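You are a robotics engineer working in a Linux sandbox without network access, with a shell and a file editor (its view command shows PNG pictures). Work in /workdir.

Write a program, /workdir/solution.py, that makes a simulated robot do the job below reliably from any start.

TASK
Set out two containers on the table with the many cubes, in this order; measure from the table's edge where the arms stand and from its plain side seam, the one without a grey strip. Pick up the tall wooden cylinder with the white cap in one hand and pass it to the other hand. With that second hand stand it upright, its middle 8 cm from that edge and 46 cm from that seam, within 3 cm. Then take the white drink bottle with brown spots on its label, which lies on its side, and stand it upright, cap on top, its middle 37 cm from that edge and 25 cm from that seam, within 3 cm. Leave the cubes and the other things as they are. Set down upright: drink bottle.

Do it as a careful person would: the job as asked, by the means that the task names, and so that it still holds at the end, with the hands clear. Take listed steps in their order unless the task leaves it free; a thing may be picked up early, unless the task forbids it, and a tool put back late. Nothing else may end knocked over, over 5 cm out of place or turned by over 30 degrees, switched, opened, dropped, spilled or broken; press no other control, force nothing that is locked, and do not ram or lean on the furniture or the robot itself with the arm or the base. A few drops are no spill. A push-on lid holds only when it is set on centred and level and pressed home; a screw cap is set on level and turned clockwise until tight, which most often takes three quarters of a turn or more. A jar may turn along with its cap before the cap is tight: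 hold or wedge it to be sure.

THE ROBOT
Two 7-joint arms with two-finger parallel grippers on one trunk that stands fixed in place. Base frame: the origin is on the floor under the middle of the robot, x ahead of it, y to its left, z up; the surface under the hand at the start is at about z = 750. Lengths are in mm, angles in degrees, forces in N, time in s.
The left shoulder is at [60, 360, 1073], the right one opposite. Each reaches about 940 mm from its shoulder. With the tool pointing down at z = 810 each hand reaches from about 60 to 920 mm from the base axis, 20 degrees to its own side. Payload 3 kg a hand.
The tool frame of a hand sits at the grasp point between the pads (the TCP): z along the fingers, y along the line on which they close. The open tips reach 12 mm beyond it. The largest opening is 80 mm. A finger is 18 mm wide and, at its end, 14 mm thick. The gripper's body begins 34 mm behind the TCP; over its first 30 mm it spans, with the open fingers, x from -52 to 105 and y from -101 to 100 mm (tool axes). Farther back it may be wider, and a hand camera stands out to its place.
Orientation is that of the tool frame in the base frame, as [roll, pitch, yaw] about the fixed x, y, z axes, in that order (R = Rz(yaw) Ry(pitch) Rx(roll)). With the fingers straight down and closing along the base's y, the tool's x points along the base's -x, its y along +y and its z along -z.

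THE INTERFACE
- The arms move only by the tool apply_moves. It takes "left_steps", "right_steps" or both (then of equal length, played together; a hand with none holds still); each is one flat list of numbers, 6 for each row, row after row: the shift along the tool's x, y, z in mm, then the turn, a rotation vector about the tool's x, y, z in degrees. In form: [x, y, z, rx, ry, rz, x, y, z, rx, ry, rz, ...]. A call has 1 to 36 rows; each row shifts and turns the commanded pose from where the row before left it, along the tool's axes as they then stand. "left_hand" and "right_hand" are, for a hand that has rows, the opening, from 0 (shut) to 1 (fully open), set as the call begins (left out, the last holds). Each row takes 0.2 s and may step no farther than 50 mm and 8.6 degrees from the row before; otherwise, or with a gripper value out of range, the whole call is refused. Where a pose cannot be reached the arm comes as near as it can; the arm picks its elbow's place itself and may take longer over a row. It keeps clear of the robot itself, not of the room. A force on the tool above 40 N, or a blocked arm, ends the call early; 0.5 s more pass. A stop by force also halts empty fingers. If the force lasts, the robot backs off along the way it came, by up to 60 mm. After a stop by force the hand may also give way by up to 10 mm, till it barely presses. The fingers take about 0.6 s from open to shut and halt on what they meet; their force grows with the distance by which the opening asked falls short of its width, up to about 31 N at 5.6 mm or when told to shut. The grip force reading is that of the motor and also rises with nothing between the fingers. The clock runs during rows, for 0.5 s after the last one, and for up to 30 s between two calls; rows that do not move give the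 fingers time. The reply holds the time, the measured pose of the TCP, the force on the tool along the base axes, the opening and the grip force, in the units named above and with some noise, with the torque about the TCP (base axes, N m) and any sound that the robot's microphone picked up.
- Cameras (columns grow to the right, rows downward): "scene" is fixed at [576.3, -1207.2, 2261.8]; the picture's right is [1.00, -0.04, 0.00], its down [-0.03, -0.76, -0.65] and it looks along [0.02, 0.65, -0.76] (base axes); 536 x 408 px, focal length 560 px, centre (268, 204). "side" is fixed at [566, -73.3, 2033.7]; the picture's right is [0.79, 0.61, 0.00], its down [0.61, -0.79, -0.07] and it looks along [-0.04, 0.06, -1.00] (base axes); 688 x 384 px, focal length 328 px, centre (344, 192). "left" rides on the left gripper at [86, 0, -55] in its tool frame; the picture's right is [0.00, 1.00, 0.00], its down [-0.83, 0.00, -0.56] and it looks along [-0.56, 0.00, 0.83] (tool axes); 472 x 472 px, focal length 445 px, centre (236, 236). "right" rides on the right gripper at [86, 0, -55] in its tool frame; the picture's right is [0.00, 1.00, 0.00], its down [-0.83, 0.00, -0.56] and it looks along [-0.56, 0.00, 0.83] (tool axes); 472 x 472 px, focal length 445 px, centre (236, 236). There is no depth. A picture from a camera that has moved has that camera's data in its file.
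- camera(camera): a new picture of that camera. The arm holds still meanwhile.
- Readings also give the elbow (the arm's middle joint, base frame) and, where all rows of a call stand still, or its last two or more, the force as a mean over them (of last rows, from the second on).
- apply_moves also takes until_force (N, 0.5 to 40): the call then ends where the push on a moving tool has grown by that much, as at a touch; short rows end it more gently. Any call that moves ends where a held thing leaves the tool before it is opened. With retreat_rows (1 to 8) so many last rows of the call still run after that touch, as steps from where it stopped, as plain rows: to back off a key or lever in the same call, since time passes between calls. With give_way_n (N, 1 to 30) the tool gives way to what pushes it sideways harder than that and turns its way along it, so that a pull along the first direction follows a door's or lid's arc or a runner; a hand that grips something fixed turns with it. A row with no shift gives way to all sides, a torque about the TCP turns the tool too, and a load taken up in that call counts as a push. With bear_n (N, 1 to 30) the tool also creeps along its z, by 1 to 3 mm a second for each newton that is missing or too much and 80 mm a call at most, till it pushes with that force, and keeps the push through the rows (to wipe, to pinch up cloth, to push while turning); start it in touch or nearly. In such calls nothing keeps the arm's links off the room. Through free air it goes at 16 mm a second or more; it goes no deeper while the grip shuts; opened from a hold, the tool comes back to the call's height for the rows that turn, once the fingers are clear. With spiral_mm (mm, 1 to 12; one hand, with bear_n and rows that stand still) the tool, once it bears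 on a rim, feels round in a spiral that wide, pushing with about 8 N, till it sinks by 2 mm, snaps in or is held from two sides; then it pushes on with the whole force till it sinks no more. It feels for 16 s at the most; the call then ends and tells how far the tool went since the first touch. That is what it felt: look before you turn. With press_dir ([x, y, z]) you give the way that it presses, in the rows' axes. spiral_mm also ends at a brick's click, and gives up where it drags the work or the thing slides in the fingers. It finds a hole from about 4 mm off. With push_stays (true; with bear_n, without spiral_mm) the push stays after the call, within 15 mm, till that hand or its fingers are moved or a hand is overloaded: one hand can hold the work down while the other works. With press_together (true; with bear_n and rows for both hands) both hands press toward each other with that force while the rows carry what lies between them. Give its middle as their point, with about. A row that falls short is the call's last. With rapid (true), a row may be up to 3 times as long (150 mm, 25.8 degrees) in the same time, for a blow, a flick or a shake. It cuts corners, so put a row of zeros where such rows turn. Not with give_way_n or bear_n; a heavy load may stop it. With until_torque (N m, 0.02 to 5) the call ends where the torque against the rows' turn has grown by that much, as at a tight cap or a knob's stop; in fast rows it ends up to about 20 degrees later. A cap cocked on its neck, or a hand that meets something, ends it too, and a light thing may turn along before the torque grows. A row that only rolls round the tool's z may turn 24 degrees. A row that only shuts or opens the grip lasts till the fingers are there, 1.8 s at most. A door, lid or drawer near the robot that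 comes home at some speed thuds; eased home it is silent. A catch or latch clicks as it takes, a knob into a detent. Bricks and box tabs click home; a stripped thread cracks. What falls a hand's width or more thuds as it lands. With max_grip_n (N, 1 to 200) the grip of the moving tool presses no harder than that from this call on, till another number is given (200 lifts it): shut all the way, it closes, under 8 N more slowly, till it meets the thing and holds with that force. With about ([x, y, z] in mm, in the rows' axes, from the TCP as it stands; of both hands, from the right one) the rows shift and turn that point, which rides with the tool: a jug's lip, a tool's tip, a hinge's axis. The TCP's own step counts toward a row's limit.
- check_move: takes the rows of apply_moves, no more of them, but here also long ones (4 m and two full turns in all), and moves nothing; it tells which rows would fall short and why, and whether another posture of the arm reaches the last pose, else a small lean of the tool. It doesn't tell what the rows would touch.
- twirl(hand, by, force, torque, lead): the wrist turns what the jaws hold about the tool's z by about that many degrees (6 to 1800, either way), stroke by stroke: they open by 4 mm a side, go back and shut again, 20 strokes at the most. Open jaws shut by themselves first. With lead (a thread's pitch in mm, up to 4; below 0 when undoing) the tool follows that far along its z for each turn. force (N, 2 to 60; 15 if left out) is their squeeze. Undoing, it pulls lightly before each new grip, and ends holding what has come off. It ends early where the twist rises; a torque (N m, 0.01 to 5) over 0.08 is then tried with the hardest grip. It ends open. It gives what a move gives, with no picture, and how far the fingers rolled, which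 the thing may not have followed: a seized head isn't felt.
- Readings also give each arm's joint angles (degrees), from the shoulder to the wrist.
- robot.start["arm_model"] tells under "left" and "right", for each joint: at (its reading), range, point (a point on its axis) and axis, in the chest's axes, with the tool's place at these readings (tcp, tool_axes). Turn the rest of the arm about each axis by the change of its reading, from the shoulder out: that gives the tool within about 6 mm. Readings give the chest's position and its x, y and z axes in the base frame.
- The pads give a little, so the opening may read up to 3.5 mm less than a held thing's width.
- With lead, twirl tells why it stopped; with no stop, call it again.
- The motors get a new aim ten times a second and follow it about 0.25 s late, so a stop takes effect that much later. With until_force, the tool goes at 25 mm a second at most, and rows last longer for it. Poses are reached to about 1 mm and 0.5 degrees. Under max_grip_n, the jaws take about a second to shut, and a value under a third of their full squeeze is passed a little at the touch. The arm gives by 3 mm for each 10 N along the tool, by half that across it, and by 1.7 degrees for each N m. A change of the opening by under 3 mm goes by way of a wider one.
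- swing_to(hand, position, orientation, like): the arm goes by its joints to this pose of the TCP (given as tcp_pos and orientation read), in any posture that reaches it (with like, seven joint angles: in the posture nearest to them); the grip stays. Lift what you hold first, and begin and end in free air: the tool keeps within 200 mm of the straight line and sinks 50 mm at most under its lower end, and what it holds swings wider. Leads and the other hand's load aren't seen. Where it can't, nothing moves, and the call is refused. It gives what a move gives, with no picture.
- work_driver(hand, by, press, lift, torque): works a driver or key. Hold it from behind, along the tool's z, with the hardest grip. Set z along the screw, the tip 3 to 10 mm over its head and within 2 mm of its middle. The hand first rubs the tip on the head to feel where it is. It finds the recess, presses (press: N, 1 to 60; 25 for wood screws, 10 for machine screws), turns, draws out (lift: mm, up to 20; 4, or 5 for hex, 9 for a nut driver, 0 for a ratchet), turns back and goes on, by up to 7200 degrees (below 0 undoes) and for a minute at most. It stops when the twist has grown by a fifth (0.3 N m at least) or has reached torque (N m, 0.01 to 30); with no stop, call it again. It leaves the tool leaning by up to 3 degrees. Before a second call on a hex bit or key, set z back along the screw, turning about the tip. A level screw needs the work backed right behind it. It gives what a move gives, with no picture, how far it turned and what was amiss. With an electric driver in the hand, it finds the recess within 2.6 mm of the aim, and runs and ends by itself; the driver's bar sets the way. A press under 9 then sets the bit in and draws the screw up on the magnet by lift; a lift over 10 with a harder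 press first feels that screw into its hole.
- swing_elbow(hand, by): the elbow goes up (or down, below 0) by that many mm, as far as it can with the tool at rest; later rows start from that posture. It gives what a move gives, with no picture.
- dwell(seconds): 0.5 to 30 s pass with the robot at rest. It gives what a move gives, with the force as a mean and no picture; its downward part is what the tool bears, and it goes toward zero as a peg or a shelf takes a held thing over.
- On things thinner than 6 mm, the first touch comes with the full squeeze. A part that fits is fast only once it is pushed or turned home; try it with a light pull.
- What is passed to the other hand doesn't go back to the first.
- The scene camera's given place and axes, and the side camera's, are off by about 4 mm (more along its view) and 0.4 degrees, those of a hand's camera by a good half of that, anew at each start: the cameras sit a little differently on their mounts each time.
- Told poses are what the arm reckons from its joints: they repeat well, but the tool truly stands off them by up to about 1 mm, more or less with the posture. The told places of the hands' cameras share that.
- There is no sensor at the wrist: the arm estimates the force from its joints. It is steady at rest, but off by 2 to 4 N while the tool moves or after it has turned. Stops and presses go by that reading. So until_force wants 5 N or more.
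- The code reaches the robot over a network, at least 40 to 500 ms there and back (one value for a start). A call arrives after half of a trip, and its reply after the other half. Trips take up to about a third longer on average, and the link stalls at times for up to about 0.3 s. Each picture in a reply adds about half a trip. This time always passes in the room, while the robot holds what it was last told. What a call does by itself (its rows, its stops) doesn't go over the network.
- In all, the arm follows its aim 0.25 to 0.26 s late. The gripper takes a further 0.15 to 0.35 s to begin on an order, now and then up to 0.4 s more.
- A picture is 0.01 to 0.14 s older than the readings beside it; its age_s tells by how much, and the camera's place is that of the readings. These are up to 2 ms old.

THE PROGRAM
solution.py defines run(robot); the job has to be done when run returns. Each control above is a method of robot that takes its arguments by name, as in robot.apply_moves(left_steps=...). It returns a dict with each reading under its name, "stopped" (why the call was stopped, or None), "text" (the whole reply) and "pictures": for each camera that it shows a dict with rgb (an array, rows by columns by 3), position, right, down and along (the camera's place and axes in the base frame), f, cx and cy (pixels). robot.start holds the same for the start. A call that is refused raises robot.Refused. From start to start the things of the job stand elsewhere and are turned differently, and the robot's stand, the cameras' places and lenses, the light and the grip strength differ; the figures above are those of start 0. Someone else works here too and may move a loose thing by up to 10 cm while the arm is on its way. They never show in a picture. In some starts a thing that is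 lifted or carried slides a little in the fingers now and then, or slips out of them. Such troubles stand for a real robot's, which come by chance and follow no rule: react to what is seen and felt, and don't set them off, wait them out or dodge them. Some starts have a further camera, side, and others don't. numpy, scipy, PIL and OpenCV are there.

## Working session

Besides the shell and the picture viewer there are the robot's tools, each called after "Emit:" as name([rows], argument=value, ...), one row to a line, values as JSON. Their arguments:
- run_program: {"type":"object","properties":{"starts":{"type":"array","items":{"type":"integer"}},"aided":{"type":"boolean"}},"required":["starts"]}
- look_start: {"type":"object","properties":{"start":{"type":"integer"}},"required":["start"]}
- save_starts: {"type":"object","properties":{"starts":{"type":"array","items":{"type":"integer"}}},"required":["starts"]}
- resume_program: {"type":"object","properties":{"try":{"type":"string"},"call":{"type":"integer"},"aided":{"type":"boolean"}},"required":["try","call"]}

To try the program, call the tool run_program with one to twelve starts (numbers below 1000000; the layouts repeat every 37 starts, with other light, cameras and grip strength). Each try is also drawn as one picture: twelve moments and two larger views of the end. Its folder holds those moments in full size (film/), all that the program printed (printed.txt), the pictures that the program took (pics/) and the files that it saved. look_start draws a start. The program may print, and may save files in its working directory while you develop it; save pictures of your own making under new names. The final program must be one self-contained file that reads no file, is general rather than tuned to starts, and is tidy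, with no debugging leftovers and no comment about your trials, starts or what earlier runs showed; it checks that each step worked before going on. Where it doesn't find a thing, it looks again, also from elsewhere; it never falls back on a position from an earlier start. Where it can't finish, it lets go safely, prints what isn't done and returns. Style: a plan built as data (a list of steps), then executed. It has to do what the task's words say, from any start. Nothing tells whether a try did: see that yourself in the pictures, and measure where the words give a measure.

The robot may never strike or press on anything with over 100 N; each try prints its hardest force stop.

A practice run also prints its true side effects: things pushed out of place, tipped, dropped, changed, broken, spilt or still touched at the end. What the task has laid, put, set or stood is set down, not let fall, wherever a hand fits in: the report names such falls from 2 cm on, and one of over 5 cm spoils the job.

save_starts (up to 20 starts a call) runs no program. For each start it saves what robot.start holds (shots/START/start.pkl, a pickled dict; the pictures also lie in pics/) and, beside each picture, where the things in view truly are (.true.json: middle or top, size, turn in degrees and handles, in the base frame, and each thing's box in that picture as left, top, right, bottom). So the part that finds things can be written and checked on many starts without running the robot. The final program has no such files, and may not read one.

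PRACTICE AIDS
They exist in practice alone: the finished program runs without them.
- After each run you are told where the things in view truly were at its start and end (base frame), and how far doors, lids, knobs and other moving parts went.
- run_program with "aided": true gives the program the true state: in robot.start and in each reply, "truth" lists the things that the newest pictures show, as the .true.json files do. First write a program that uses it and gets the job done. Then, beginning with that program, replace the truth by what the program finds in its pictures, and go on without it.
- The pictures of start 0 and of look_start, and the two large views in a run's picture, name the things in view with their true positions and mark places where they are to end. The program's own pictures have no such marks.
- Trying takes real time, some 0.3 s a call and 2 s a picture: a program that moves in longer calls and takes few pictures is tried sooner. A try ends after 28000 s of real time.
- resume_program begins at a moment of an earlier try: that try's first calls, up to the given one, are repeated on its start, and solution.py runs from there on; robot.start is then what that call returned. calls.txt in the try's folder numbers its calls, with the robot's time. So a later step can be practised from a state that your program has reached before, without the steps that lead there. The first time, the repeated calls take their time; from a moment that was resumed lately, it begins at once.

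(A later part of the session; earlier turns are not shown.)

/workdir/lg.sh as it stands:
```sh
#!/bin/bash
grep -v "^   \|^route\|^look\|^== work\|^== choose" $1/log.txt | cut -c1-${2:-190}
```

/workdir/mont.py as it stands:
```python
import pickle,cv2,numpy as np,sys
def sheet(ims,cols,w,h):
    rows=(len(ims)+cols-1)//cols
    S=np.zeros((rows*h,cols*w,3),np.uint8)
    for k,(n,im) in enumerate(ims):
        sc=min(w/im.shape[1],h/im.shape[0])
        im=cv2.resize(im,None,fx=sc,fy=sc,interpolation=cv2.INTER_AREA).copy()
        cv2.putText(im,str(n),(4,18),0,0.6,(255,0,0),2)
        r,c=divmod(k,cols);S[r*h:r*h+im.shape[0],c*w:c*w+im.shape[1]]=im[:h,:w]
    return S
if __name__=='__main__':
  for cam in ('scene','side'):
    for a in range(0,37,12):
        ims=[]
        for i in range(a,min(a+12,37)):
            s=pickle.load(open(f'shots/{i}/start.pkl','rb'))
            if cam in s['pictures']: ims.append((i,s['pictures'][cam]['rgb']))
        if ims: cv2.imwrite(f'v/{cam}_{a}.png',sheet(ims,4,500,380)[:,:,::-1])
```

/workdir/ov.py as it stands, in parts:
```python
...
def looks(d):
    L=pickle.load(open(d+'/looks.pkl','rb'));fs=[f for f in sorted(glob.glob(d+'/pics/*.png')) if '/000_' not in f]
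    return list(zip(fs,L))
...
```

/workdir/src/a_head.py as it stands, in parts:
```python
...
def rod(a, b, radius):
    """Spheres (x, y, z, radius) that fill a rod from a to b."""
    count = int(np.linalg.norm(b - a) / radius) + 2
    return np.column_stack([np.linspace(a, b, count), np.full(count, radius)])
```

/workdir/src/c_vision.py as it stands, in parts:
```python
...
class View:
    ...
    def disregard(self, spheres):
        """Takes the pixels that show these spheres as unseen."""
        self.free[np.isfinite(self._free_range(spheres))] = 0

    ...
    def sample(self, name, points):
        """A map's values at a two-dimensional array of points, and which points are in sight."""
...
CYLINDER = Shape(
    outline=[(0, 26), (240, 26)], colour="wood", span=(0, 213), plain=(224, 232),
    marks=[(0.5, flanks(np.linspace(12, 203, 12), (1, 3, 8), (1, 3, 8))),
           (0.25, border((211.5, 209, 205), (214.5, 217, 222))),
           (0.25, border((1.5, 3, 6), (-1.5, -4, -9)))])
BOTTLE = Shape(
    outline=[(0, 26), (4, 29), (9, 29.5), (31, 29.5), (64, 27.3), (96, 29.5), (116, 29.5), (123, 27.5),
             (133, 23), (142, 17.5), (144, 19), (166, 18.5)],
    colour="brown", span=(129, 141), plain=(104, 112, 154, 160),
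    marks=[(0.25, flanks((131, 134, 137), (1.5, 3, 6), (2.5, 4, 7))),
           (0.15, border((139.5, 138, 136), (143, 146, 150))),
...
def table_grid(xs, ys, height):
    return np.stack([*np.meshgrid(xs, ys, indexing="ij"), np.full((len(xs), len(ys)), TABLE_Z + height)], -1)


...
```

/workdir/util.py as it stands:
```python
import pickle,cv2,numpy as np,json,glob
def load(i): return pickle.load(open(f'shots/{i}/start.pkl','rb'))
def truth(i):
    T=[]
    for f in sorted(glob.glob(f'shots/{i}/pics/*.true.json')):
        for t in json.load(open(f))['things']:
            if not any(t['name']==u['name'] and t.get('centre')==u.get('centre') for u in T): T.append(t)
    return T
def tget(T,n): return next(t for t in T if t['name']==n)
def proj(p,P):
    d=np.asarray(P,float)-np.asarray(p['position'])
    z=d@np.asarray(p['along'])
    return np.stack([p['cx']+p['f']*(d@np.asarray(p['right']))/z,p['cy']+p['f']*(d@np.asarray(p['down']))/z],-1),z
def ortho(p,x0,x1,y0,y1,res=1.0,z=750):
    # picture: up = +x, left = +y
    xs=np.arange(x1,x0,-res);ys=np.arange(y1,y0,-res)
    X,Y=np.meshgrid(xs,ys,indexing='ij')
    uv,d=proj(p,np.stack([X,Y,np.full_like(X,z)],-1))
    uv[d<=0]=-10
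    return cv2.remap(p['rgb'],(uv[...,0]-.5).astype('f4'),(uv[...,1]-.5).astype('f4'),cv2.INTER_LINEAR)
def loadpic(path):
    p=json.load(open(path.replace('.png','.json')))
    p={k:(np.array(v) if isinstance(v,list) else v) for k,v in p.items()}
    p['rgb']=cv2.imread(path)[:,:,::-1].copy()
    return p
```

```bash
cd /workdir; cat src/e_job.py
```

```text
# ------------------------------------------------------------------------------------- the job

FOUND = 0.48            # the least score of a thing that is searched for
FAR, NEAR = 160, 60     # the hand looks at a thing from these distances before it grips
HOVER = 120             # the height of a carried thing's foot above the table
OFF_GOAL = 20           # a thing farther than this from its place is set down anew
ATTEMPTS = 5


class Job(Rig):
    """The steps. Each one checks its outcome and raises Setback where that is not as it should be."""

    def __init__(self, robot):
        self.cylinder = Thing("cylinder", CYLINDER, lean=5, shy=3, grip_standing=186,
                              grips_lying=(135, 123, 147, 111, 159), plainest_from=0)
        self.bottle = Thing("bottle", BOTTLE, lean=12, shy=4, grip_standing=91,
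                            grips_lying=(91, 99, 83, 107), plainest_from=90)
        super().__init__(robot, [self.cylinder, self.bottle])
        self.corner = self.inward = self.sideways = None
        self.first_hand = None

    # ----- looking

    def table_point(self, from_edge, from_seam, height=0.0):
        return self.corner + from_edge * self.inward + from_seam * self.sideways + height * UP

    def look_down(self, eye, target):
        """A view from up there, by the hand on that side, with the other hand out of the way."""
        hand = "left" if eye[1] > 0 else "right"
        if self.pose(OTHER[hand])[0][1] * SIDE[hand] > eye[1] * SIDE[hand] - 380:
            self.park(OTHER[hand])
        self.go(hand, [(abs(a) / 30, [self.viewpoint(hand, eye, target, heading(180 + a))]) for a in (-30, 0, 30)])
        return self.look(hand)

    def measure_table(self):
        """Finds the corner where the plain seam meets the near edge, and the side that the cubes are on."""
        for hand in SIDE:
            self.rise(hand, 420)
        for x, y in (420, -430), (420, -150), (380, -680), (420, 150), (420, 430), (560, -400), (380, 680):
            view = self.look_down(np.array([x, y, TABLE_Z + 580]), on_table((x, y)))
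            edge = find_edge(view)
            corner = find_seam(view, *edge) if edge else None
            if corner is not None:
                break
        else:
            raise Setback("the table's edge and seam are not in sight")
        self.corner, self.inward = corner, heading(edge[1])
        sides = np.array([heading(edge[1] + 90), heading(edge[1] - 90)])
        strip = [(a, b) for a in range(10, 400, 5) for b in range(10, 300, 5)]
        cubes = [view.littered([corner + a * self.inward + b * side for a, b in strip]) for side in sides]
        self.sideways = sides[np.argmax(cubes)]

    def survey(self):
        """Finds the two containers and whatever else stands tall on the table."""
        stations = [((170, 250, 600), (220, 250)), ((120, 30, 650), (500, 350)), ((100, 400, 680), (520, 420)),
                    ((170, 640, 600), (260, 620)), ((150, 760, 650), (500, 520))]
        views = [self.look_down(self.table_point(*eye), self.table_point(*target)) for eye, target in stations]
        for thing in self.things:
            seen = max((thing.shape.find(view, self.rng) for view in views), key=lambda sighting: sighting.score)
            if seen.score > FOUND:
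                self.note(thing, seen, None)
            else:
                self.locate(thing)
            for view in views:
                view.disregard(rod(*thing.rod()) + (0, 0, 0, 10))
        self.tall, self.litter = tall_things(views), 50.0

    def note(self, thing, seen, view):
        thing.foot, thing.axis, thing.doubt, thing.view = seen.foot, seen.axis, 0.0, view
        if thing.holder:
            self.hold(thing.holder, thing)

    def search_near(self, thing, place, bearings, slope):
        """Looks for the thing round that place, and tells whether it is there."""
        hand = "left" if place[1] > 60 else "right"
        self.park(OTHER[hand])
        with suppress(NoWay):
            self.aim(hand, thing, place, 480, bearings, slopes=(slope, slope + 10))
        view = self.look(hand, thing)
        seen = thing.shape.find(view, self.rng)
        if seen.score > FOUND:
            self.note(thing, seen, view)
        return seen.score > FOUND

    def locate(self, thing):
        """Finds the thing afresh: where it was last, else anywhere on the table. One that lies
        is looked at from the side that best tells its foot from its cap."""
        def seen_lying():
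            way = np.degrees(np.arctan2(thing.axis[1], thing.axis[0])) + thing.plainest_from
            bearings = [(abs(a) / 40, way + end + a) for end in (0, 180) for a in (-25, 0, 25)]
            return self.search_near(thing, thing.middle, bearings, 60)

        if not thing.standing and seen_lying():
            return
        places = [self.table_point(a, b, 60) for a in (200, 520) for b in (-100, 200, 500, 750)]
        if thing.foot is not None:
            places = [thing.middle] + sorted(places, key=lambda place: np.linalg.norm(place - thing.middle))
        for place in places:
            for slope in 25, 75:
                if self.search_near(thing, place, [(0, a) for a in range(0, 360, 30)], slope):
                    if thing.standing or seen_lying():
                        return
        raise Setback(f"the {thing.name} is not in sight")

    def follow(self, hand, thing, spread):
        """Looks for the thing near where it should be; returns the sighting and the view."""
        view = self.look(hand, thing)
        normal = self.pose(thing.holder)[1][:, 1] if thing.holder else UP
        fits = [thing.shape.fit(view, thing.foot, thing.axis, normal, (k * spread, k * spread / 3), self.rng)
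                for k in (0.3, 1, 1)]
        return max(fits, key=lambda sighting: sighting.score), view

    def watch(self, thing, foot, track=None):
        """Brings the free hand's camera to see the held thing above that place, along the line on
        which its fingers close: that is where a slide or a tilt in the grip shows."""
        ahead = self.pose(thing.holder)[1][:, 2]
        facing = np.degrees(np.arctan2(ahead[1], ahead[0]))
        bearings = [(((90 - a) / 35) ** 2, facing + side * a) for side in (-1, 1) for a in (85, 70, 55, 40)]
        try:
            self.aim(OTHER[thing.holder], thing, foot + (thing.shape.length / 2 + 30) * UP,
                     260 + 0.6 * thing.shape.length, bearings, slopes=(6, 16, 28), other_track=track)
        except NoWay:
            if self.attempt < 2:
                raise

    def check_hold(self, thing):
        """Measures how the thing sits in the fingers. After two attempts, the last measure has to do."""
        seen, thing.view = self.follow(OTHER[thing.holder], thing, spread=20)
        if seen.score > 0.42:
            self.note(thing, seen, thing.view)
        elif self.attempt < 2:
            raise Setback(f"the {thing.name} can't be made out in the hand")

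    # ----- taking hold

    def grips(self, thing):
        """Ways to take hold of the thing: (cost, height, direction of approach)."""
        if thing.holder:
            pos, axes = self.pose(thing.holder)
            held_at = (pos - thing.foot) @ thing.axis
            return [(0, min(held_at - 52, 140) if held_at > 150 else held_at + 52, -axes[:, 2])]
        if thing.standing:
            return [(0, thing.grip_standing, heading(a)) for a in range(0, 360, 10)]
        ways, aside = [], np.cross(UP, thing.axis)
        for rank, height in enumerate(thing.grips_lying):
            under = [thing.foot + (height + a) * thing.axis + side * b * aside
                     for a in range(-12, 13, 4) for b in range(40, 57, 4) for side in (-1, 1)]
            cost = 0.3 * rank + 20 * thing.view.littered(under)
            ways += [(cost + abs(roll) / 6, height, turn(thing.axis, roll) @ -UP) for roll in (0, -9, 9)]
        return ways

    def plan_grip(self, hand, thing, then=None):
        """The best way for that hand to grip the thing: (height, direction, first posture), or None."""
        ways, options = self.grips(thing), []
        for cost, height, across in ways:
            pos, axes = thing.grasp(height, across)
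            poses = [(pos - back * axes[:, 2], axes, back < FAR) for back in (FAR, NEAR, 0)]
            options.append((cost, poses if thing.holder else poses + [(pos + HOVER * UP, axes, True)]))
        chosen = self.choose(hand, options, then, target=thing)
        return chosen and (*ways[chosen[0]][1:], chosen[1][0])

    def close_in(self, hand, thing, height, across):
        """Nears the thing on the table, making sure from far and from near that it has not been moved."""
        seen, view = self.follow(hand, thing, spread=20)
        if seen.score > 0.42 and thing.apart(seen) < 45:
            self.note(thing, seen, view)
            pos, axes = thing.grasp(height, across)
            self.move(hand, pos - NEAR * axes[:, 2], axes, step=25)
            seen, view = self.follow(hand, thing, spread=3)
            shift = seen.foot - thing.foot + height * (seen.axis - thing.axis)
            if seen.score > 0.28 and np.linalg.norm(shift) < 8:
                thing.foot = thing.foot + shift / 2
                return
        thing.lose()
        raise Setback(f"the {thing.name} is not where it was")

    def take(self, hand, thing, height, across):
        """Puts the fingers round the thing and closes them."""
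        pos, axes = thing.grasp(height, across)
        self.move(hand, pos - NEAR * axes[:, 2], axes, step=25)
        self.glide(hand, pos, axes, step=5, until_force=10)
        if np.linalg.norm(self.pose(hand)[0] - pos) > 7:
            raise Setback(f"the hand met something short of the {thing.name}")
        self.grip(hand, 0.0)
        if not -7 < self.opening(hand) - 2 * thing.shape.radius < 4:
            raise Setback(f"the fingers did not close on the {thing.name}")

    def meeting(self, giver):
        """Where the hands meet: the place above the table, and the heading of the giver's fingers."""
        return np.array([470.0, 0.0, TABLE_Z + HOVER]), -90 * SIDE[giver]

    def pick(self, thing):
        """Takes the thing off the table, from standing or lying, and lifts it clear."""
        if thing.holder:
            return
        self.locate(thing)
        for hand in [thing.passed_to] if thing.passed_to else [self.first_hand, OTHER[self.first_hand]]:
            self.park(OTHER[hand])
            place, facing = self.meeting(hand)
            onward = place + thing.grip_standing * UP, frame(heading(facing), UP)
            way = self.plan_grip(hand, thing, onward if thing is self.cylinder and not thing.passed_to else None)
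            if way:
                break
        else:
            raise Setback(f"the {thing.name} is out of reach")
        height, across, posture = way
        self.travel(hand, posture)
        self.close_in(hand, thing, height, across)
        self.take(hand, thing, height, across)
        thing.came_from = on_table(thing.middle)
        self.hold(hand, thing)
        pos, axes = self.pose(hand)
        self.move(hand, pos + HOVER * UP, axes)

    def hand_over(self, thing):
        """Holds the thing upright between the arms; the other hand grips it and the first lets go."""
        if thing.passed_to:
            return
        self.pick(thing)
        giver, taker = thing.holder, OTHER[thing.holder]
        self.park(taker)
        place, facing = self.meeting(giver)
        shifts = np.array([(0, 0, 0), (0, 80, 0), (0, -80, 0), (70, 0, 0), (0, 0, 70)])
        self.go(giver, [(float(shift.any()), [(*thing.upright_at(place + shift, facing), False)]) for shift in shifts])
        self.watch(thing, thing.foot)
        self.check_hold(thing)
        way = self.plan_grip(taker, thing)
        if not way:
            raise Setback(f"the {taker} hand can't reach the {thing.name}")
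        height, across, posture = way
        self.travel(taker, posture)
        self.take(taker, thing, height, across)
        self.hold(taker, thing)
        self.grip(giver, 1.0)
        self.back_off(giver, 130)
        thing.passed_to = taker

    # ----- setting down

    def free_spot(self, thing, goal):
        """The spot nearest to the goal where the last view shows bare table."""
        disc = [r * heading(a) for r in np.linspace(8, thing.shape.radius + 3, 4) for a in range(0, 360, 20)]
        spots = [goal] + [goal + r * heading(a) for r in (8, 16) for a in range(0, 360, 30)]
        return min(spots, key=lambda spot: 300 * thing.view.littered(spot + disc) + np.linalg.norm(spot - goal))

    def set_down(self, thing, goal):
        """Lowers the held thing till it touches, while the free hand's camera watches how it sits
        in the fingers; lets go only when it stands upright on the table."""
        hand, watcher = thing.holder, OTHER[thing.holder]
        self.park(watcher)
        facings, options = range(0, 360, 10), []
        lookout = np.array([550.0, 150.0 * SIDE[watcher], 0.0])
        for facing in facings:
            pos, axes = thing.upright_at(goal, facing)
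            clear = pos - 80 * axes[:, 2]
            out_of_sight = min(np.linalg.norm((goal + 330 * heading(facing + a) - lookout)[:2]) for a in (-70, 70))
            options.append((out_of_sight / 150, [(pos + HOVER * UP, axes, False), (pos, axes, True), (clear, axes, True),
                                (clear + 140 * UP, axes, True)]))
        number, track = self.go(hand, options)
        facing = facings[number]
        self.watch(thing, goal, track)
        spot, touched = goal, False
        for _ in range(6):
            self.check_hold(thing)
            if touched and thing.foot[2] > TABLE_Z + 14:
                spot = self.free_spot(thing, goal)
            elif touched and angle(thing.axis, UP) < 1.3 and np.linalg.norm((thing.foot - spot)[:2]) < 8:
                self.release(thing)
                return
            if touched:
                self.shift(hand, 12 * UP)
            self.move(hand, *thing.upright_at(spot + 36 * UP, facing))
            touched = self.glide(hand, *thing.upright_at(spot - 14 * UP, facing), step=3, until_force=6)
        raise Setback(f"the {thing.name} does not come to stand")

    def release(self, thing):
        hand = thing.holder
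        thing.foot, thing.axis, thing.holder = on_table(thing.foot), UP, None
        self.grip(hand, 1.0)
        if self.opening(hand) < 72:
            self.grip(hand, 1.0)
        self.back_off(hand, 80)
        self.shift(hand, 140 * UP, step=25)

    def in_place(self, thing):
        return thing.standing and np.linalg.norm((thing.foot - thing.goal)[:2]) < OFF_GOAL

    def stand(self, thing):
        """Stands the thing at its place, unless it is seen to stand there already."""
        if not thing.holder:
            self.locate(thing)
            if self.in_place(thing):
                return
            self.pick(thing)
        watcher = OTHER[thing.holder]
        self.set_down(thing, thing.goal)
        seen, view = self.follow(watcher, thing, spread=20)
        if seen.score < FOUND:
            thing.lose()
            raise Setback(f"the {thing.name} does not stand where it was set down")
        self.note(thing, seen, view)
        if not self.in_place(thing):
            raise Setback(f"the {thing.name} stands off its place")

    # ----- the rest

    def mark_place(self, thing, from_edge, from_seam):
        thing.goal = self.table_point(from_edge, from_seam)

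    def choose_hands(self, thing):
        """The hand that the thing is passed to is the one on the side of its place."""
        self.first_hand = "right" if thing.goal[1] > thing.middle[1] else "left"

    def clear_hands(self):
        for hand in SIDE:
            self.park(hand)

    def recover(self):
        """After a setback: lets things come to rest, and takes empty hands away from them."""
        self.wait(2.0)
        holders = [thing.holder for thing in self.things]
        for hand in SIDE:
            if hand in holders:
                self.rise(hand, HOVER + 100)
                continue
            if self.opening(hand) < 72:
                self.grip(hand, 1.0)
            rods = [thing.rod() for thing in self.things if thing.foot is not None]
            if gaps(self.pose(hand)[0][None, None], 0, rods)[0] < 60:
                self.back_off(hand, 90)
                self.rise(hand, 400)

    def let_go(self):
        """Gives up: what is held goes back to the table, and the hands go clear."""
        for thing in self.things:
            with suppress(Setback):
                if thing.holder:
                    self.set_down(thing, thing.came_from)
            with suppress(Setback):
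                if thing.holder:
                    pos, axes = self.pose(thing.holder)
                    if self.glide(thing.holder, on_table(pos), axes, step=4, until_force=6):
                        self.release(thing)
        with suppress(Setback):
            self.recover()
            self.clear_hands()

    def carry_out(self, step):
        """Runs a step, again after a setback, and tells whether it worked."""
        things = {thing.name: thing for thing in self.things}
        for self.attempt in range(ATTEMPTS):
            try:
                if self.attempt:
                    self.recover()
                step.action(self, *(things.get(value, value) for value in step.values))
                return True
            except Setback as trouble:
                print(f"{step.name}: {trouble}")
        return False


Step = namedtuple("Step", "name action values", defaults=[()])

PLAN = [
    Step("measure the table's edge and seam", Job.measure_table),
    Step("find the containers", Job.survey),
    Step("work out the cylinder's place", Job.mark_place, ("cylinder", 80, 460)),
    Step("work out the bottle's place", Job.mark_place, ("bottle", 370, 250)),
    Step("choose the hands", Job.choose_hands, ("cylinder",)),
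    Step("pick up the cylinder", Job.pick, ("cylinder",)),
    Step("pass the cylinder to the other hand", Job.hand_over, ("cylinder",)),
    Step("stand the cylinder at its place", Job.stand, ("cylinder",)),
    Step("pick up the bottle", Job.pick, ("bottle",)),
    Step("stand the bottle at its place", Job.stand, ("bottle",)),
    Step("make sure that the cylinder still stands there", Job.stand, ("cylinder",)),
    Step("make sure that the bottle still stands there", Job.stand, ("bottle",)),
    Step("take the hands clear", Job.clear_hands),
]


def run(robot):
    job = Job(robot)
    for number, step in enumerate(PLAN):
        if not job.carry_out(step):
            job.let_go()
            print("Not done: " + "; ".join(later.name for later in PLAN[number:]))
            return
    print("Done: both containers stand at their places.")
```

```bash
cd /workdir; for s in 1 13 6; do echo "=== $s"; ./lg.sh runs/012_start$s 230; done; cat ov.py; cat ed.py; cat sh.py
```

```text
=== 1
== measure the table's edge and seam 0.0 cpu 0
CORNER [246.8, -495.0, 750.0] [1.0, -0.0, 0.0] [0.0, 1.0, 0.0]
== find the containers 5.5 cpu 1
FIND wood sc 0.30 mid [368.2, 94.6, 776.0] axis [0.831, -0.557, 0.0] tilt 90.0
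FIND wood sc 0.74 mid [967.0, -245.2, 870.0] axis [0.0, 0.0, 1.0] tilt 0.0
FIND wood sc 0.76 mid [965.5, -247.9, 870.0] axis [0.0, 0.0, 1.0] tilt 0.0
FIND wood sc 0.28 mid [337.4, 121.6, 776.0] axis [-0.936, 0.353, 0.0] tilt 90.0
FIND wood sc 0.57 mid [962.4, -259.6, 870.0] axis [0.0, 0.0, 1.0] tilt 0.0
FIND brown sc 0.93 mid [415.9, -251.6, 779.5] axis [0.774, -0.634, 0.0] tilt 90.0
FIND brown sc 0.64 mid [415.5, -252.9, 779.5] axis [0.775, -0.632, 0.0] tilt 90.0
FIND brown sc 0.48 mid [416.5, -252.1, 779.5] axis [0.767, -0.642, 0.0] tilt 90.0
FIND brown sc 0.22 mid [578.1, 79.1, 779.5] axis [-0.369, 0.929, 0.0] tilt 90.0
FIND brown sc 0.33 mid [492.1, -338.4, 779.5] axis [-0.694, 0.72, 0.0] tilt 90.0
TALL [([423, 56, 840], 30), ([553, 227, 900], 30)]
== pick up the cylinder 22.8 cpu 10
FIND wood sc 0.96 mid [962.4, -246.2, 870.0] axis [0.0, 0.0, 1.0] tilt 0.0
FOLLOW right cylinder sc 0.98 mid [961.0, -257.1, 870.0] axis [0.0, 0.0, 1.0] tilt 0.0 apart 11.0 | w[958, -253, 868]y18t0 h[414, -257, 779]y-129t90
FOLLOW right cylinder sc 0.73 mid [960.0, -257.1, 870.0] axis [0.0, 0.0, 1.0] tilt 0.0 apart 0.9 | w[958, -253, 868]y18t0 h[414, -257, 779]y-129t90
== pass the cylinder to the other hand 56.6 cpu 12
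FOLLOW left cylinder sc 0.80 mid [470.5, -4.4, 989.6] axis [-0.004, 0.029, 1.0] tilt 1.7 apart 7.9 | w[469, -2, 988]y66t4 h[414, -257, 779]y-129t90
== stand the cylinder at its place 85.2 cpu 13
SETBACK the right hand can't get to where it is needed
recovered
SETBACK the right hand can't get to where it is needed
recovered
SETBACK the right hand can't get to where it is needed
FOLLOW right cylinder sc -0.00 mid [327.0, -35.4, 990.2] axis [0.004, 0.002, 1.0] tilt 0.2 apart 0.1 | w[330, -36, 989]y-44t2 h[414, -257, 779]y-129t90
FOLLOW right cylinder sc -0.00 mid [326.3, -34.1, 870.0] axis [-0.002, -0.003, 1.0] tilt 0.2 apart 0.2 | w[329, -35, 869]y-45t2 h[414, -257, 779]y-129t90
FOLLOW right cylinder sc -0.00 mid [326.7, -33.9, 870.0] axis [0.0, 0.0, 1.0] tilt 0.0 apart 0.1 | w[327, -32, 868]y-45t0 h[414, -257, 779]y-129t90
SETBACK the cylinder does not stand where it was set down
recovered
FIND wood sc 0.95 mid [332.5, -30.8, 870.0] axis [0.0, 0.0, 1.0] tilt 0.0
== pick up the bottle 133.8 cpu 22
FIND brown sc 0.91 mid [418.3, -255.5, 779.5] axis [0.775, -0.632, 0.0] tilt 90.0
FOLLOW right bottle sc 0.76 mid [412.4, -262.8, 779.5] axis [0.775, -0.632, 0.0] tilt 90.0 apart 9.3 | w[327, -32, 868]y-45t0 h[414, -257, 779]y-129t90
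FOLLOW right bottle sc 0.63 mid [414.0, -263.5, 779.5] axis [0.775, -0.632, 0.0] tilt 90.0 apart 1.8 | w[327, -32, 868]y-45t0 h[414, -257, 779]y-129t90
== stand the bottle at its place 155.6 cpu 24
FOLLOW left bottle sc 0.76 mid [615.9, -245.5, 949.1] axis [0.006, 0.008, 1.0] tilt 0.6 apart 4.1 | w[327, -32, 868]y-45t0 h[617, -245, 949]y-94t0
FOLLOW left bottle sc 0.83 mid [616.5, -245.8, 830.8] axis [-0.003, -0.007, 1.0] tilt 0.4 apart 1.9 | w[327, -32, 868]y-45t0 h[619, -244, 831]y-94t1
FOLLOW left bottle sc 0.79 mid [615.5, -243.0, 833.0] axis [0.0, 0.0, 1.0] tilt 0.0 apart 2.5 | w[327, -32, 868]y-45t0 h[618, -242, 831]y-94t0
== make sure that the cylinder still stands there 183.2 cpu 26
FIND wood sc 0.95 mid [332.5, -30.8, 870.0] axis [0.0, 0.0, 1.0] tilt 0.0
== make sure that the bottle still stands there 194.8 cpu 29
FIND brown sc 0.76 mid [620.5, -249.3, 833.0] axis [0.0, 0.0, 1.0] tilt 0.0
== take the hands clear 198.6 cpu 30
END
=== 13
== measure the table's edge and seam 0.0 cpu 0
CORNER [249.3, -299.5, 750.0] [1.0, 0.0052, 0.0] [-0.01, 1.0, 0.0]
== find the containers 4.3 cpu 1
FIND wood sc 0.29 mid [366.4, 286.3, 776.0] axis [0.849, -0.528, 0.0] tilt 90.0
FIND wood sc 0.64 mid [856.3, -37.9, 870.0] axis [0.0, 0.0, 1.0] tilt 0.0
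FIND wood sc 0.61 mid [860.0, -43.0, 870.0] axis [0.0, 0.0, 1.0] tilt 0.0
FIND wood sc 0.28 mid [343.7, 328.5, 776.0] axis [-0.932, 0.363, 0.0] tilt 90.0
FIND wood sc 0.64 mid [857.6, -44.5, 870.0] axis [0.0, 0.0, 1.0] tilt 0.0
FIND brown sc 0.92 mid [417.6, -55.5, 779.5] axis [0.778, -0.628, 0.0] tilt 90.0
FIND brown sc 0.62 mid [419.1, -58.1, 779.5] axis [0.778, -0.628, 0.0] tilt 90.0
FIND brown sc 0.48 mid [487.3, -132.2, 779.5] axis [-0.571, 0.821, 0.0] tilt 90.0
FIND brown sc 0.25 mid [575.0, 280.3, 779.5] axis [-0.324, 0.946, 0.0] tilt 90.0
FIND brown sc 0.34 mid [487.1, -129.2, 779.5] axis [-0.567, 0.824, 0.0] tilt 90.0
TALL [([426, 252, 840], 30), ([561, 434, 888], 30)]
== pick up the cylinder 21.2 cpu 9
FIND wood sc 0.91 mid [855.8, -35.3, 870.0] axis [0.0, 0.0, 1.0] tilt 0.0
FOLLOW right cylinder sc 0.95 mid [851.2, -39.1, 870.0] axis [0.0, 0.0, 1.0] tilt 0.0 apart 5.9 | w[848, -42, 868]y141t0 h[414, -57, 779]y-129t90
FOLLOW right cylinder sc 0.71 mid [849.9, -40.8, 870.0] axis [0.0, 0.0, 1.0] tilt 0.0 apart 2.1 | w[848, -42, 868]y141t0 h[414, -57, 779]y-129t90
== pass the cylinder to the other hand 50.1 cpu 12
FOLLOW left cylinder sc 0.93 mid [470.3, -8.5, 992.3] axis [-0.003, 0.007, 1.0] tilt 0.4 apart 10.2 | w[470, -4, 988]y169t1 h[414, -57, 779]y-129t90
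== stand the cylinder at its place 76.9 cpu 13
SETBACK the right hand can't get to where it is needed
recovered
SETBACK the right hand can't get to where it is needed
recovered
SETBACK the right hand can't get to where it is needed
FOLLOW right cylinder sc -0.00 mid [327.2, 160.6, 989.8] axis [0.002, -0.004, 1.0] tilt 0.3 apart 0.2 | w[330, 157, 985]y29t1 h[414, -57, 779]y-129t90
FOLLOW right cylinder sc -0.00 mid [326.7, 161.0, 872.8] axis [-0.001, 0.004, 1.0] tilt 0.2 apart 0.2 | w[330, 157, 868]y29t0 h[414, -57, 779]y-129t90
FOLLOW right cylinder sc -0.00 mid [327.0, 160.3, 870.0] axis [0.0, 0.0, 1.0] tilt 0.0 apart 0.1 | w[329, 157, 868]y29t0 h[414, -57, 779]y-129t90
SETBACK the cylinder does not stand where it was set down
recovered
FIND wood sc 0.85 mid [321.5, 156.6, 870.0] axis [0.0, 0.0, 1.0] tilt 0.0
== pick up the bottle 123.1 cpu 21
FIND brown sc 0.91 mid [415.8, -54.2, 779.5] axis [0.769, -0.639, 0.0] tilt 90.0
FOLLOW right bottle sc 0.78 mid [412.2, -57.2, 779.5] axis [0.783, -0.622, 0.0] tilt 90.0 apart 6.5 | w[329, 157, 868]y29t0 h[414, -57, 779]y-129t90
FOLLOW right bottle sc 0.65 mid [412.8, -57.8, 779.5] axis [0.775, -0.632, 0.0] tilt 90.0 apart 1.4 | w[329, 157, 868]y29t0 h[414, -57, 779]y-129t90
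== stand the bottle at its place 146.3 cpu 23
FOLLOW left bottle sc 0.81 mid [620.6, -44.4, 962.5] axis [0.015, 0.022, 1.0] tilt 1.5 apart 11.2 | w[329, 157, 868]y29t0 h[620, -46, 958]y-85t1
FOLLOW left bottle sc 0.78 mid [618.4, -47.6, 835.0] axis [-0.002, -0.002, 1.0] tilt 0.1 apart 1.1 | w[329, 157, 868]y29t0 h[618, -49, 831]y-85t0
FOLLOW left bottle sc 0.76 mid [618.2, -48.8, 833.0] axis [0.0, 0.0, 1.0] tilt 0.0 apart 1.4 | w[329, 157, 868]y29t0 h[618, -50, 831]y-86t0
== make sure that the cylinder still stands there 168.7 cpu 26
FIND wood sc 0.88 mid [325.9, 149.1, 870.0] axis [0.0, 0.0, 1.0] tilt 0.0
== make sure that the bottle still stands there 178.4 cpu 28
FIND brown sc 0.74 mid [620.1, -48.9, 833.0] axis [0.0, 0.0, 1.0] tilt 0.0
== take the hands clear 188.1 cpu 29
END
=== 6
== measure the table's edge and seam 0.0 cpu 0
CORNER [245.2, -303.0, 750.0] [1.0, 0.0035, 0.0] [-0.0, 1.0, 0.0]
== find the containers 5.6 cpu 1
FIND wood sc 0.28 mid [325.7, 286.0, 776.0] axis [-0.905, 0.426, 0.0] tilt 90.0
FIND wood sc 0.58 mid [866.7, -84.2, 870.0] axis [0.0, 0.0, 1.0] tilt 0.0
FIND wood sc 0.76 mid [859.9, -80.8, 870.0] axis [0.0, 0.0, 1.0] tilt 0.0
FIND wood sc 0.28 mid [336.2, 330.6, 776.0] axis [-0.929, 0.37, 0.0] tilt 90.0
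FIND wood sc 0.75 mid [860.1, -82.5, 870.0] axis [0.0, 0.0, 1.0] tilt 0.0
FIND brown sc 0.83 mid [415.2, -62.1, 779.5] axis [0.78, -0.626, 0.0] tilt 90.0
FIND brown sc 0.62 mid [413.2, -63.5, 779.5] axis [0.797, -0.604, 0.0] tilt 90.0
FIND brown sc 0.49 mid [410.0, -53.8, 779.5] axis [0.761, -0.649, 0.0] tilt 90.0
FIND brown sc 0.21 mid [564.6, 281.0, 779.5] axis [-0.325, 0.946, 0.0] tilt 90.0
FIND brown sc 0.33 mid [493.9, -116.8, 779.5] axis [-0.818, 0.575, 0.0] tilt 90.0
TALL [([402, 94, 972], 30), ([557, 434, 887], 31)]
== pick up the cylinder 23.0 cpu 10
FIND wood sc 0.88 mid [870.5, -81.2, 870.0] axis [0.0, 0.0, 1.0] tilt 0.0
FOLLOW right cylinder sc 0.94 mid [863.0, -82.7, 870.0] axis [0.0, 0.0, 1.0] tilt 0.0 apart 7.7 | w[864, -84, 868]y111t0 h[414, -57, 779]y-129t90
FOLLOW right cylinder sc 0.69 mid [862.5, -83.6, 870.0] axis [0.0, 0.0, 1.0] tilt 0.0 apart 1.0 | w[864, -84, 868]y111t0 h[414, -57, 779]y-129t90
== pass the cylinder to the other hand 54.2 cpu 12
FOLLOW left cylinder sc 0.95 mid [470.4, -4.9, 985.9] axis [-0.001, 0.041, 0.999] tilt 2.3 apart 10.3 | w[471, -2, 987]y149t2 h[414, -57, 779]y-129t90
SETBACK the left hand can't reach the cylinder
recovered
FOLLOW left cylinder sc 0.95 mid [470.2, -0.1, 989.6] axis [0.002, -0.001, 1.0] tilt 0.2 apart 0.3 | w[470, 3, 991]y149t0 h[414, -57, 779]y-129t90
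SETBACK the left hand can't reach the cylinder
recovered
FOLLOW left cylinder sc 0.90 mid [539.9, 5.4, 989.9] axis [0.002, -0.015, 1.0] tilt 0.8 apart 7.5 | w[540, 3, 991]y149t0 h[414, -57, 779]y-129t90
== stand the cylinder at its place 109.1 cpu 16
FOLLOW right cylinder sc 0.94 mid [323.6, 156.7, 994.2] axis [0.001, 0.012, 1.0] tilt 0.7 apart 5.1 | w[323, 156, 991]y125t1 h[414, -57, 779]y-129t90
FOLLOW right cylinder sc 0.88 mid [323.4, 158.7, 871.0] axis [0.001, -0.007, 1.0] tilt 0.4 apart 2.8 | w[322, 156, 868]y125t0 h[414, -57, 779]y-129t90
FOLLOW right cylinder sc 0.91 mid [320.5, 160.8, 870.0] axis [0.0, 0.0, 1.0] tilt 0.0 apart 3.1 | w[322, 156, 868]y125t0 h[414, -57, 779]y-129t90
== pick up the bottle 135.5 cpu 19
FIND brown sc 0.86 mid [412.5, -60.3, 779.5] axis [0.777, -0.629, 0.0] tilt 90.0
FOLLOW right bottle sc 0.73 mid [414.0, -57.7, 779.5] axis [0.779, -0.627, 0.0] tilt 90.0 apart 3.3 | w[322, 156, 868]y125t0 h[414, -57, 779]y-129t90
FOLLOW right bottle sc 0.68 mid [416.3, -59.0, 779.5] axis [0.775, -0.632, 0.0] tilt 90.0 apart 2.8 | w[322, 156, 868]y125t0 h[414, -57, 779]y-129t90
== stand the bottle at its place 158.4 cpu 21
FOLLOW left bottle sc 0.84 mid [614.5, -51.6, 950.7] axis [-0.002, 0.005, 1.0] tilt 0.3 apart 2.3 | w[322, 156, 868]y125t0 h[615, -50, 952]y-74t0
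FOLLOW left bottle sc 0.80 mid [615.2, -50.9, 829.4] axis [0.0, -0.007, 1.0] tilt 0.4 apart 0.6 | w[322, 156, 868]y125t0 h[615, -50, 831]y-74t0
FOLLOW left bottle sc 0.78 mid [610.2, -47.1, 833.0] axis [0.0, 0.0, 1.0] tilt 0.0 apart 5.9 | w[322, 156, 868]y125t0 h[615, -49, 831]y-74t0
== make sure that the cylinder still stands there 183.1 cpu 24
FIND wood sc 0.95 mid [319.4, 155.9, 870.0] axis [0.0, 0.0, 1.0] tilt 0.0
== make sure that the bottle still stands there 193.2 cpu 26
FIND brown sc 0.65 mid [611.7, -53.6, 833.0] axis [0.0, 0.0, 1.0] tilt 0.0
== take the hands clear 201.4 cpu 27
END
import pickle,sys,glob,re
exec(open('src/a_head.py').read());exec(open('src/c_vision.py').read())
from util import loadpic
def looks(d):
    L=pickle.load(open(d+'/looks.pkl','rb'));fs=[f for f in sorted(glob.glob(d+'/pics/*.png')) if '/000_' not in f]
    return list(zip(fs,L))
def view(f,l): return View(loadpic(f),l[1],l[2])
def tr(l,k):
    m=re.search(k+r'(\[.*?\])y(-?\d+)t(\d+)',l[4]);return np.array(eval(m[1]),float),float(m[2]),float(m[3])
def px(v,P):
    q=(P-v.eye)@v.axes.T;return q[...,:2]*v.focal/q[...,2:]+v.centre
def overlay(f,v,sh,foot,axis,size=470,marks=True):
    im=cv2.imread(f);P=px(v,np.array([foot,foot+axis*sh.length]));c=P.mean(0);h=np.abs(P[0]-P[1]).max()*.5+45;k=size/2/h
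    out=cv2.warpAffine(im,np.array([[k,0,size/2-k*c[0]],[0,k,size/2-k*c[1]]]),(size,size),flags=cv2.INTER_CUBIC)
    if marks:
      for rows,col in(([0,1,4],(0,255,0)),([2,3,4],(255,0,0))):
        for p in px(v,sh.surface(v.eye,foot[None],axis[None],*sh.pairs[rows])[0]):
            cv2.circle(out,tuple(((p-c)*k+size/2).round().astype(int).tolist()),1,col,-1)
    return out
def sub(f,*pairs):
    s=open(f).read()
    for a,b in zip(pairs[::2],pairs[1::2]):
        assert s.count(a)==1,(f,a,s.count(a))
        s=s.replace(a,b)
    open(f,'w').write(s)
def between(f,a,b,new):
    s=open(f).read();i=s.index(a);j=s.index(b,i)
    open(f,'w').write(s[:i]+new+s[j:])
import sys,cv2,glob
from mont import sheet
out,cols,w=sys.argv[1],int(sys.argv[2]),int(sys.argv[3])
fs=sys.argv[4:]
ims=[('/'.join(f.split('/')[-3::2]).replace('.png',''),cv2.imread(f)) for f in fs]
h=max(int(w*im.shape[0]/im.shape[1]) for _,im in ims)
cv2.imwrite(out,sheet(ims,cols,w,h))
```

```bash
cd /workdir; ls runs/012_start13/pics | head -30; python sh.py v/s13.png 3 520 $(ls runs/012_start13/pics/*.png | grep -v /000_ | head -6)
```

```text
000_left.json
000_left.png
000_right.json
000_right.png
000_scene.json
000_scene.png
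000_side.json
000_side.png
004_right.json
004_right.png
008_right.json
008_right.png
010_right.json
010_right.png
015_left.json
015_left.png
018_left.json
018_left.png
020_left.json
020_left.png
025_right.json
025_right.png
029_right.json
029_right.png
031_right.json
031_right.png
044_left.json
044_left.png
070_right.json
070_right.png
```

View /workdir/v/s13.png

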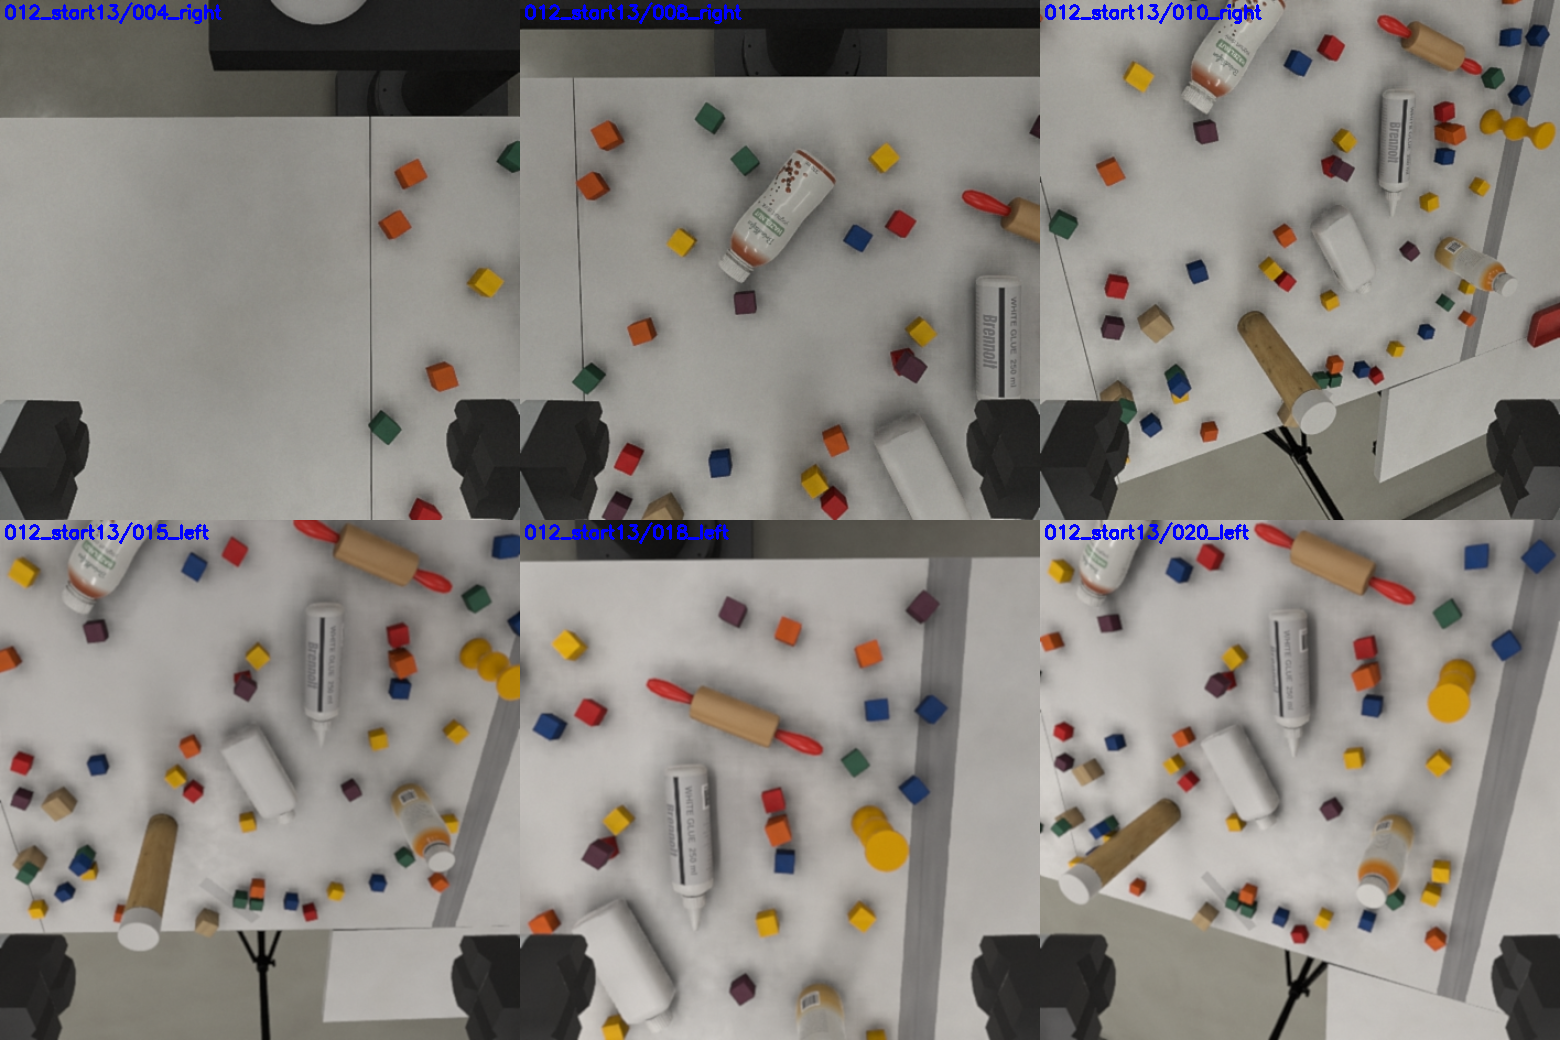

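```bash
cd /workdir; cat > t12.py <<'EOF'
from ov import *
import time
def tall2(views, dark=-0.15, share=0.7, dbg=False):
    xs, ys = np.arange(150, 1150, 7.0), np.arange(-900, 900, 7.0)
    heights = np.arange(13, 260, 12)
    top = np.zeros((len(xs), len(ys))); filled = np.zeros_like(top)
    for n, h in enumerate(heights, 1):
        cells = table_grid(xs, ys, h)
        count, cos, sin, bare = np.zeros((4, *top.shape))
        for view in views:
            values, seen = view.sample("cos", cells)
            count += seen; cos += values*seen; sin += view.sample("sin", cells)[0]*seen
            bare += seen & (view.sample("coloured", cells)[0] < 0.3) & (view.sample("light", cells)[0] > dark)
        filled += (count >= 3) & (bare == 0)
        same = ndimage.binary_opening((count >= 3) & (np.hypot(cos, sin) > 0.8 * count), np.ones((2, 2)))
        if h > 80:
            top[same & (filled >= share * n)] = h
    labels, number = ndimage.label(ndimage.binary_dilation(top > 0))
    rods = []
    for label in range(1, number + 1):
        cells = table_grid(xs, ys, 0)[labels == label]
        foot = cells.mean(0)
        rods.append((np.round(foot[:2]).astype(int).tolist(), int(top[labels == label].max()), int(np.linalg.norm(cells - foot, axis=1).max()), len(cells)))
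    return rods
def survey_views(d):
    L=looks(d)
    lines=open(d+'/log.txt').read().split('\n')
    n=sum(l.startswith('look') for l in lines[:[i for i,l in enumerate(lines) if l.startswith('== find')][0]])
    vs=[view(f,l) for f,l in L[n:n+5]]
    fs=[l for l in lines if l.startswith('FIND')][:10]
    for k,sh in (('wood',CYLINDER),('brown',BOTTLE)):
        best=max((l for l in fs if k in l),key=lambda l:float(l.split()[3]))
        mid=np.array(eval(re.search(r'mid (\[.*?\])',best)[1]));ax=np.array(eval(re.search(r'axis (\[.*?\])',best)[1]))
        foot=mid-ax*sh.length/2
        for v in vs: v.disregard(rod(foot+ax*9,foot+ax*(sh.length-9),sh.radius)+(0,0,0,10))
    return vs
if __name__=='__main__':
  for d in sorted(glob.glob('runs/01[12]*')):
    try: vs=survey_views(d)
    except Exception as e: print(d,e); continue
    print(d)
    for dark,share in ((-0.15,0.5),(-0.15,0.7),(-0.25,0.5),(-0.25,0.7),(-5,0.4)):
        print('  ',dark,share,tall2(vs,dark,share))
EOF
python t12.py
```

```text
runs/011_start0
   -0.15 0.5 [([556, 435], 133, 32, 55), ([794, 385], 133, 30, 31)]
   -0.15 0.7 [([559, 434], 133, 30, 47), ([785, 379], 133, 15, 12), ([815, 395], 97, 7, 5)]
   -0.25 0.5 [([556, 434], 133, 32, 53)]
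   -0.25 0.7 [([558, 436], 133, 30, 42)]
   -5 0.4 [([557, 434], 133, 31, 53)]
runs/011_start14
   -0.15 0.5 [([561, 133], 133, 31, 57), ([776, 59], 145, 10, 8), ([796, 88], 121, 20, 19)]
   -0.15 0.7 [([561, 133], 133, 31, 57)]
   -0.25 0.5 [([561, 133], 133, 31, 57)]
   -0.25 0.7 [([561, 132], 133, 30, 52)]
   -5 0.4 [([562, 132], 133, 31, 52)]
runs/012_start0
   -0.15 0.5 [([556, 435], 133, 32, 55), ([796, 376], 133, 37, 58)]
   -0.15 0.7 [([557, 434], 133, 31, 51), ([796, 377], 133, 37, 57)]
   -0.25 0.5 [([556, 435], 133, 32, 54), ([780, 374], 133, 14, 11)]
   -0.25 0.7 [([557, 435], 133, 31, 46), ([787, 374], 121, 7, 5)]
   -5 0.4 [([557, 435], 133, 31, 53)]
runs/012_start1
   -0.15 0.5 [([423, 56], 85, 25, 30), ([553, 227], 145, 29, 52), ([784, 173], 157, 35, 49)]
   -0.15 0.7 [([423, 56], 85, 25, 30), ([553, 227], 145, 29, 51), ([787, 178], 145, 28, 33)]
   -0.25 0.5 [([423, 56], 85, 25, 30), ([553, 227], 145, 29, 52)]
   -0.25 0.7 [([423, 56], 85, 25, 30), ([553, 227], 145, 29, 50)]
   -5 0.4 [([423, 56], 85, 25, 30), ([553, 226], 145, 28, 49)]
runs/012_start13
   -0.15 0.5 [([426, 252], 85, 11, 12), ([561, 434], 133, 31, 54), ([790, 378], 145, 26, 32)]
   -0.15 0.7 [([426, 252], 85, 11, 12), ([560, 434], 133, 29, 49), ([790, 378], 133, 18, 14)]
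   -0.25 0.5 [([426, 252], 85, 11, 12), ([562, 434], 133, 30, 52)]
   -0.25 0.7 [([426, 252], 85, 11, 12), ([561, 434], 133, 29, 48)]
   -5 0.4 [([426, 252], 85, 11, 12), ([562, 434], 133, 30, 52)]
runs/012_start14
   -0.15 0.5 [([561, 133], 133, 32, 58), ([776, 59], 145, 10, 8), ([793, 87], 121, 16, 16)]
   -0.15 0.7 [([561, 133], 133, 31, 57)]
   -0.25 0.5 [([561, 133], 133, 31, 57)]
   -0.25 0.7 [([560, 132], 133, 30, 52)]
   -5 0.4 [([561, 131], 133, 30, 52)]
runs/012_start16
   -0.15 0.5 [([558, 233], 133, 32, 56), ([785, 179], 133, 26, 26)]
   -0.15 0.7 [([558, 234], 133, 30, 49), ([784, 182], 121, 11, 8)]
   -0.25 0.5 [([558, 234], 133, 33, 54)]
   -0.25 0.7 [([558, 232], 133, 26, 43)]
   -5 0.4 [([559, 234], 133, 29, 53)]
runs/012_start6
   -0.15 0.5 [([556, 435], 133, 32, 55), ([779, 377], 133, 25, 21)]
   -0.15 0.7 [([557, 435], 133, 31, 50)]
   -0.25 0.5 [([555, 435], 133, 32, 54)]
   -0.25 0.7 [([557, 435], 133, 29, 44)]
   -5 0.4 [([556, 435], 133, 32, 53)]
```

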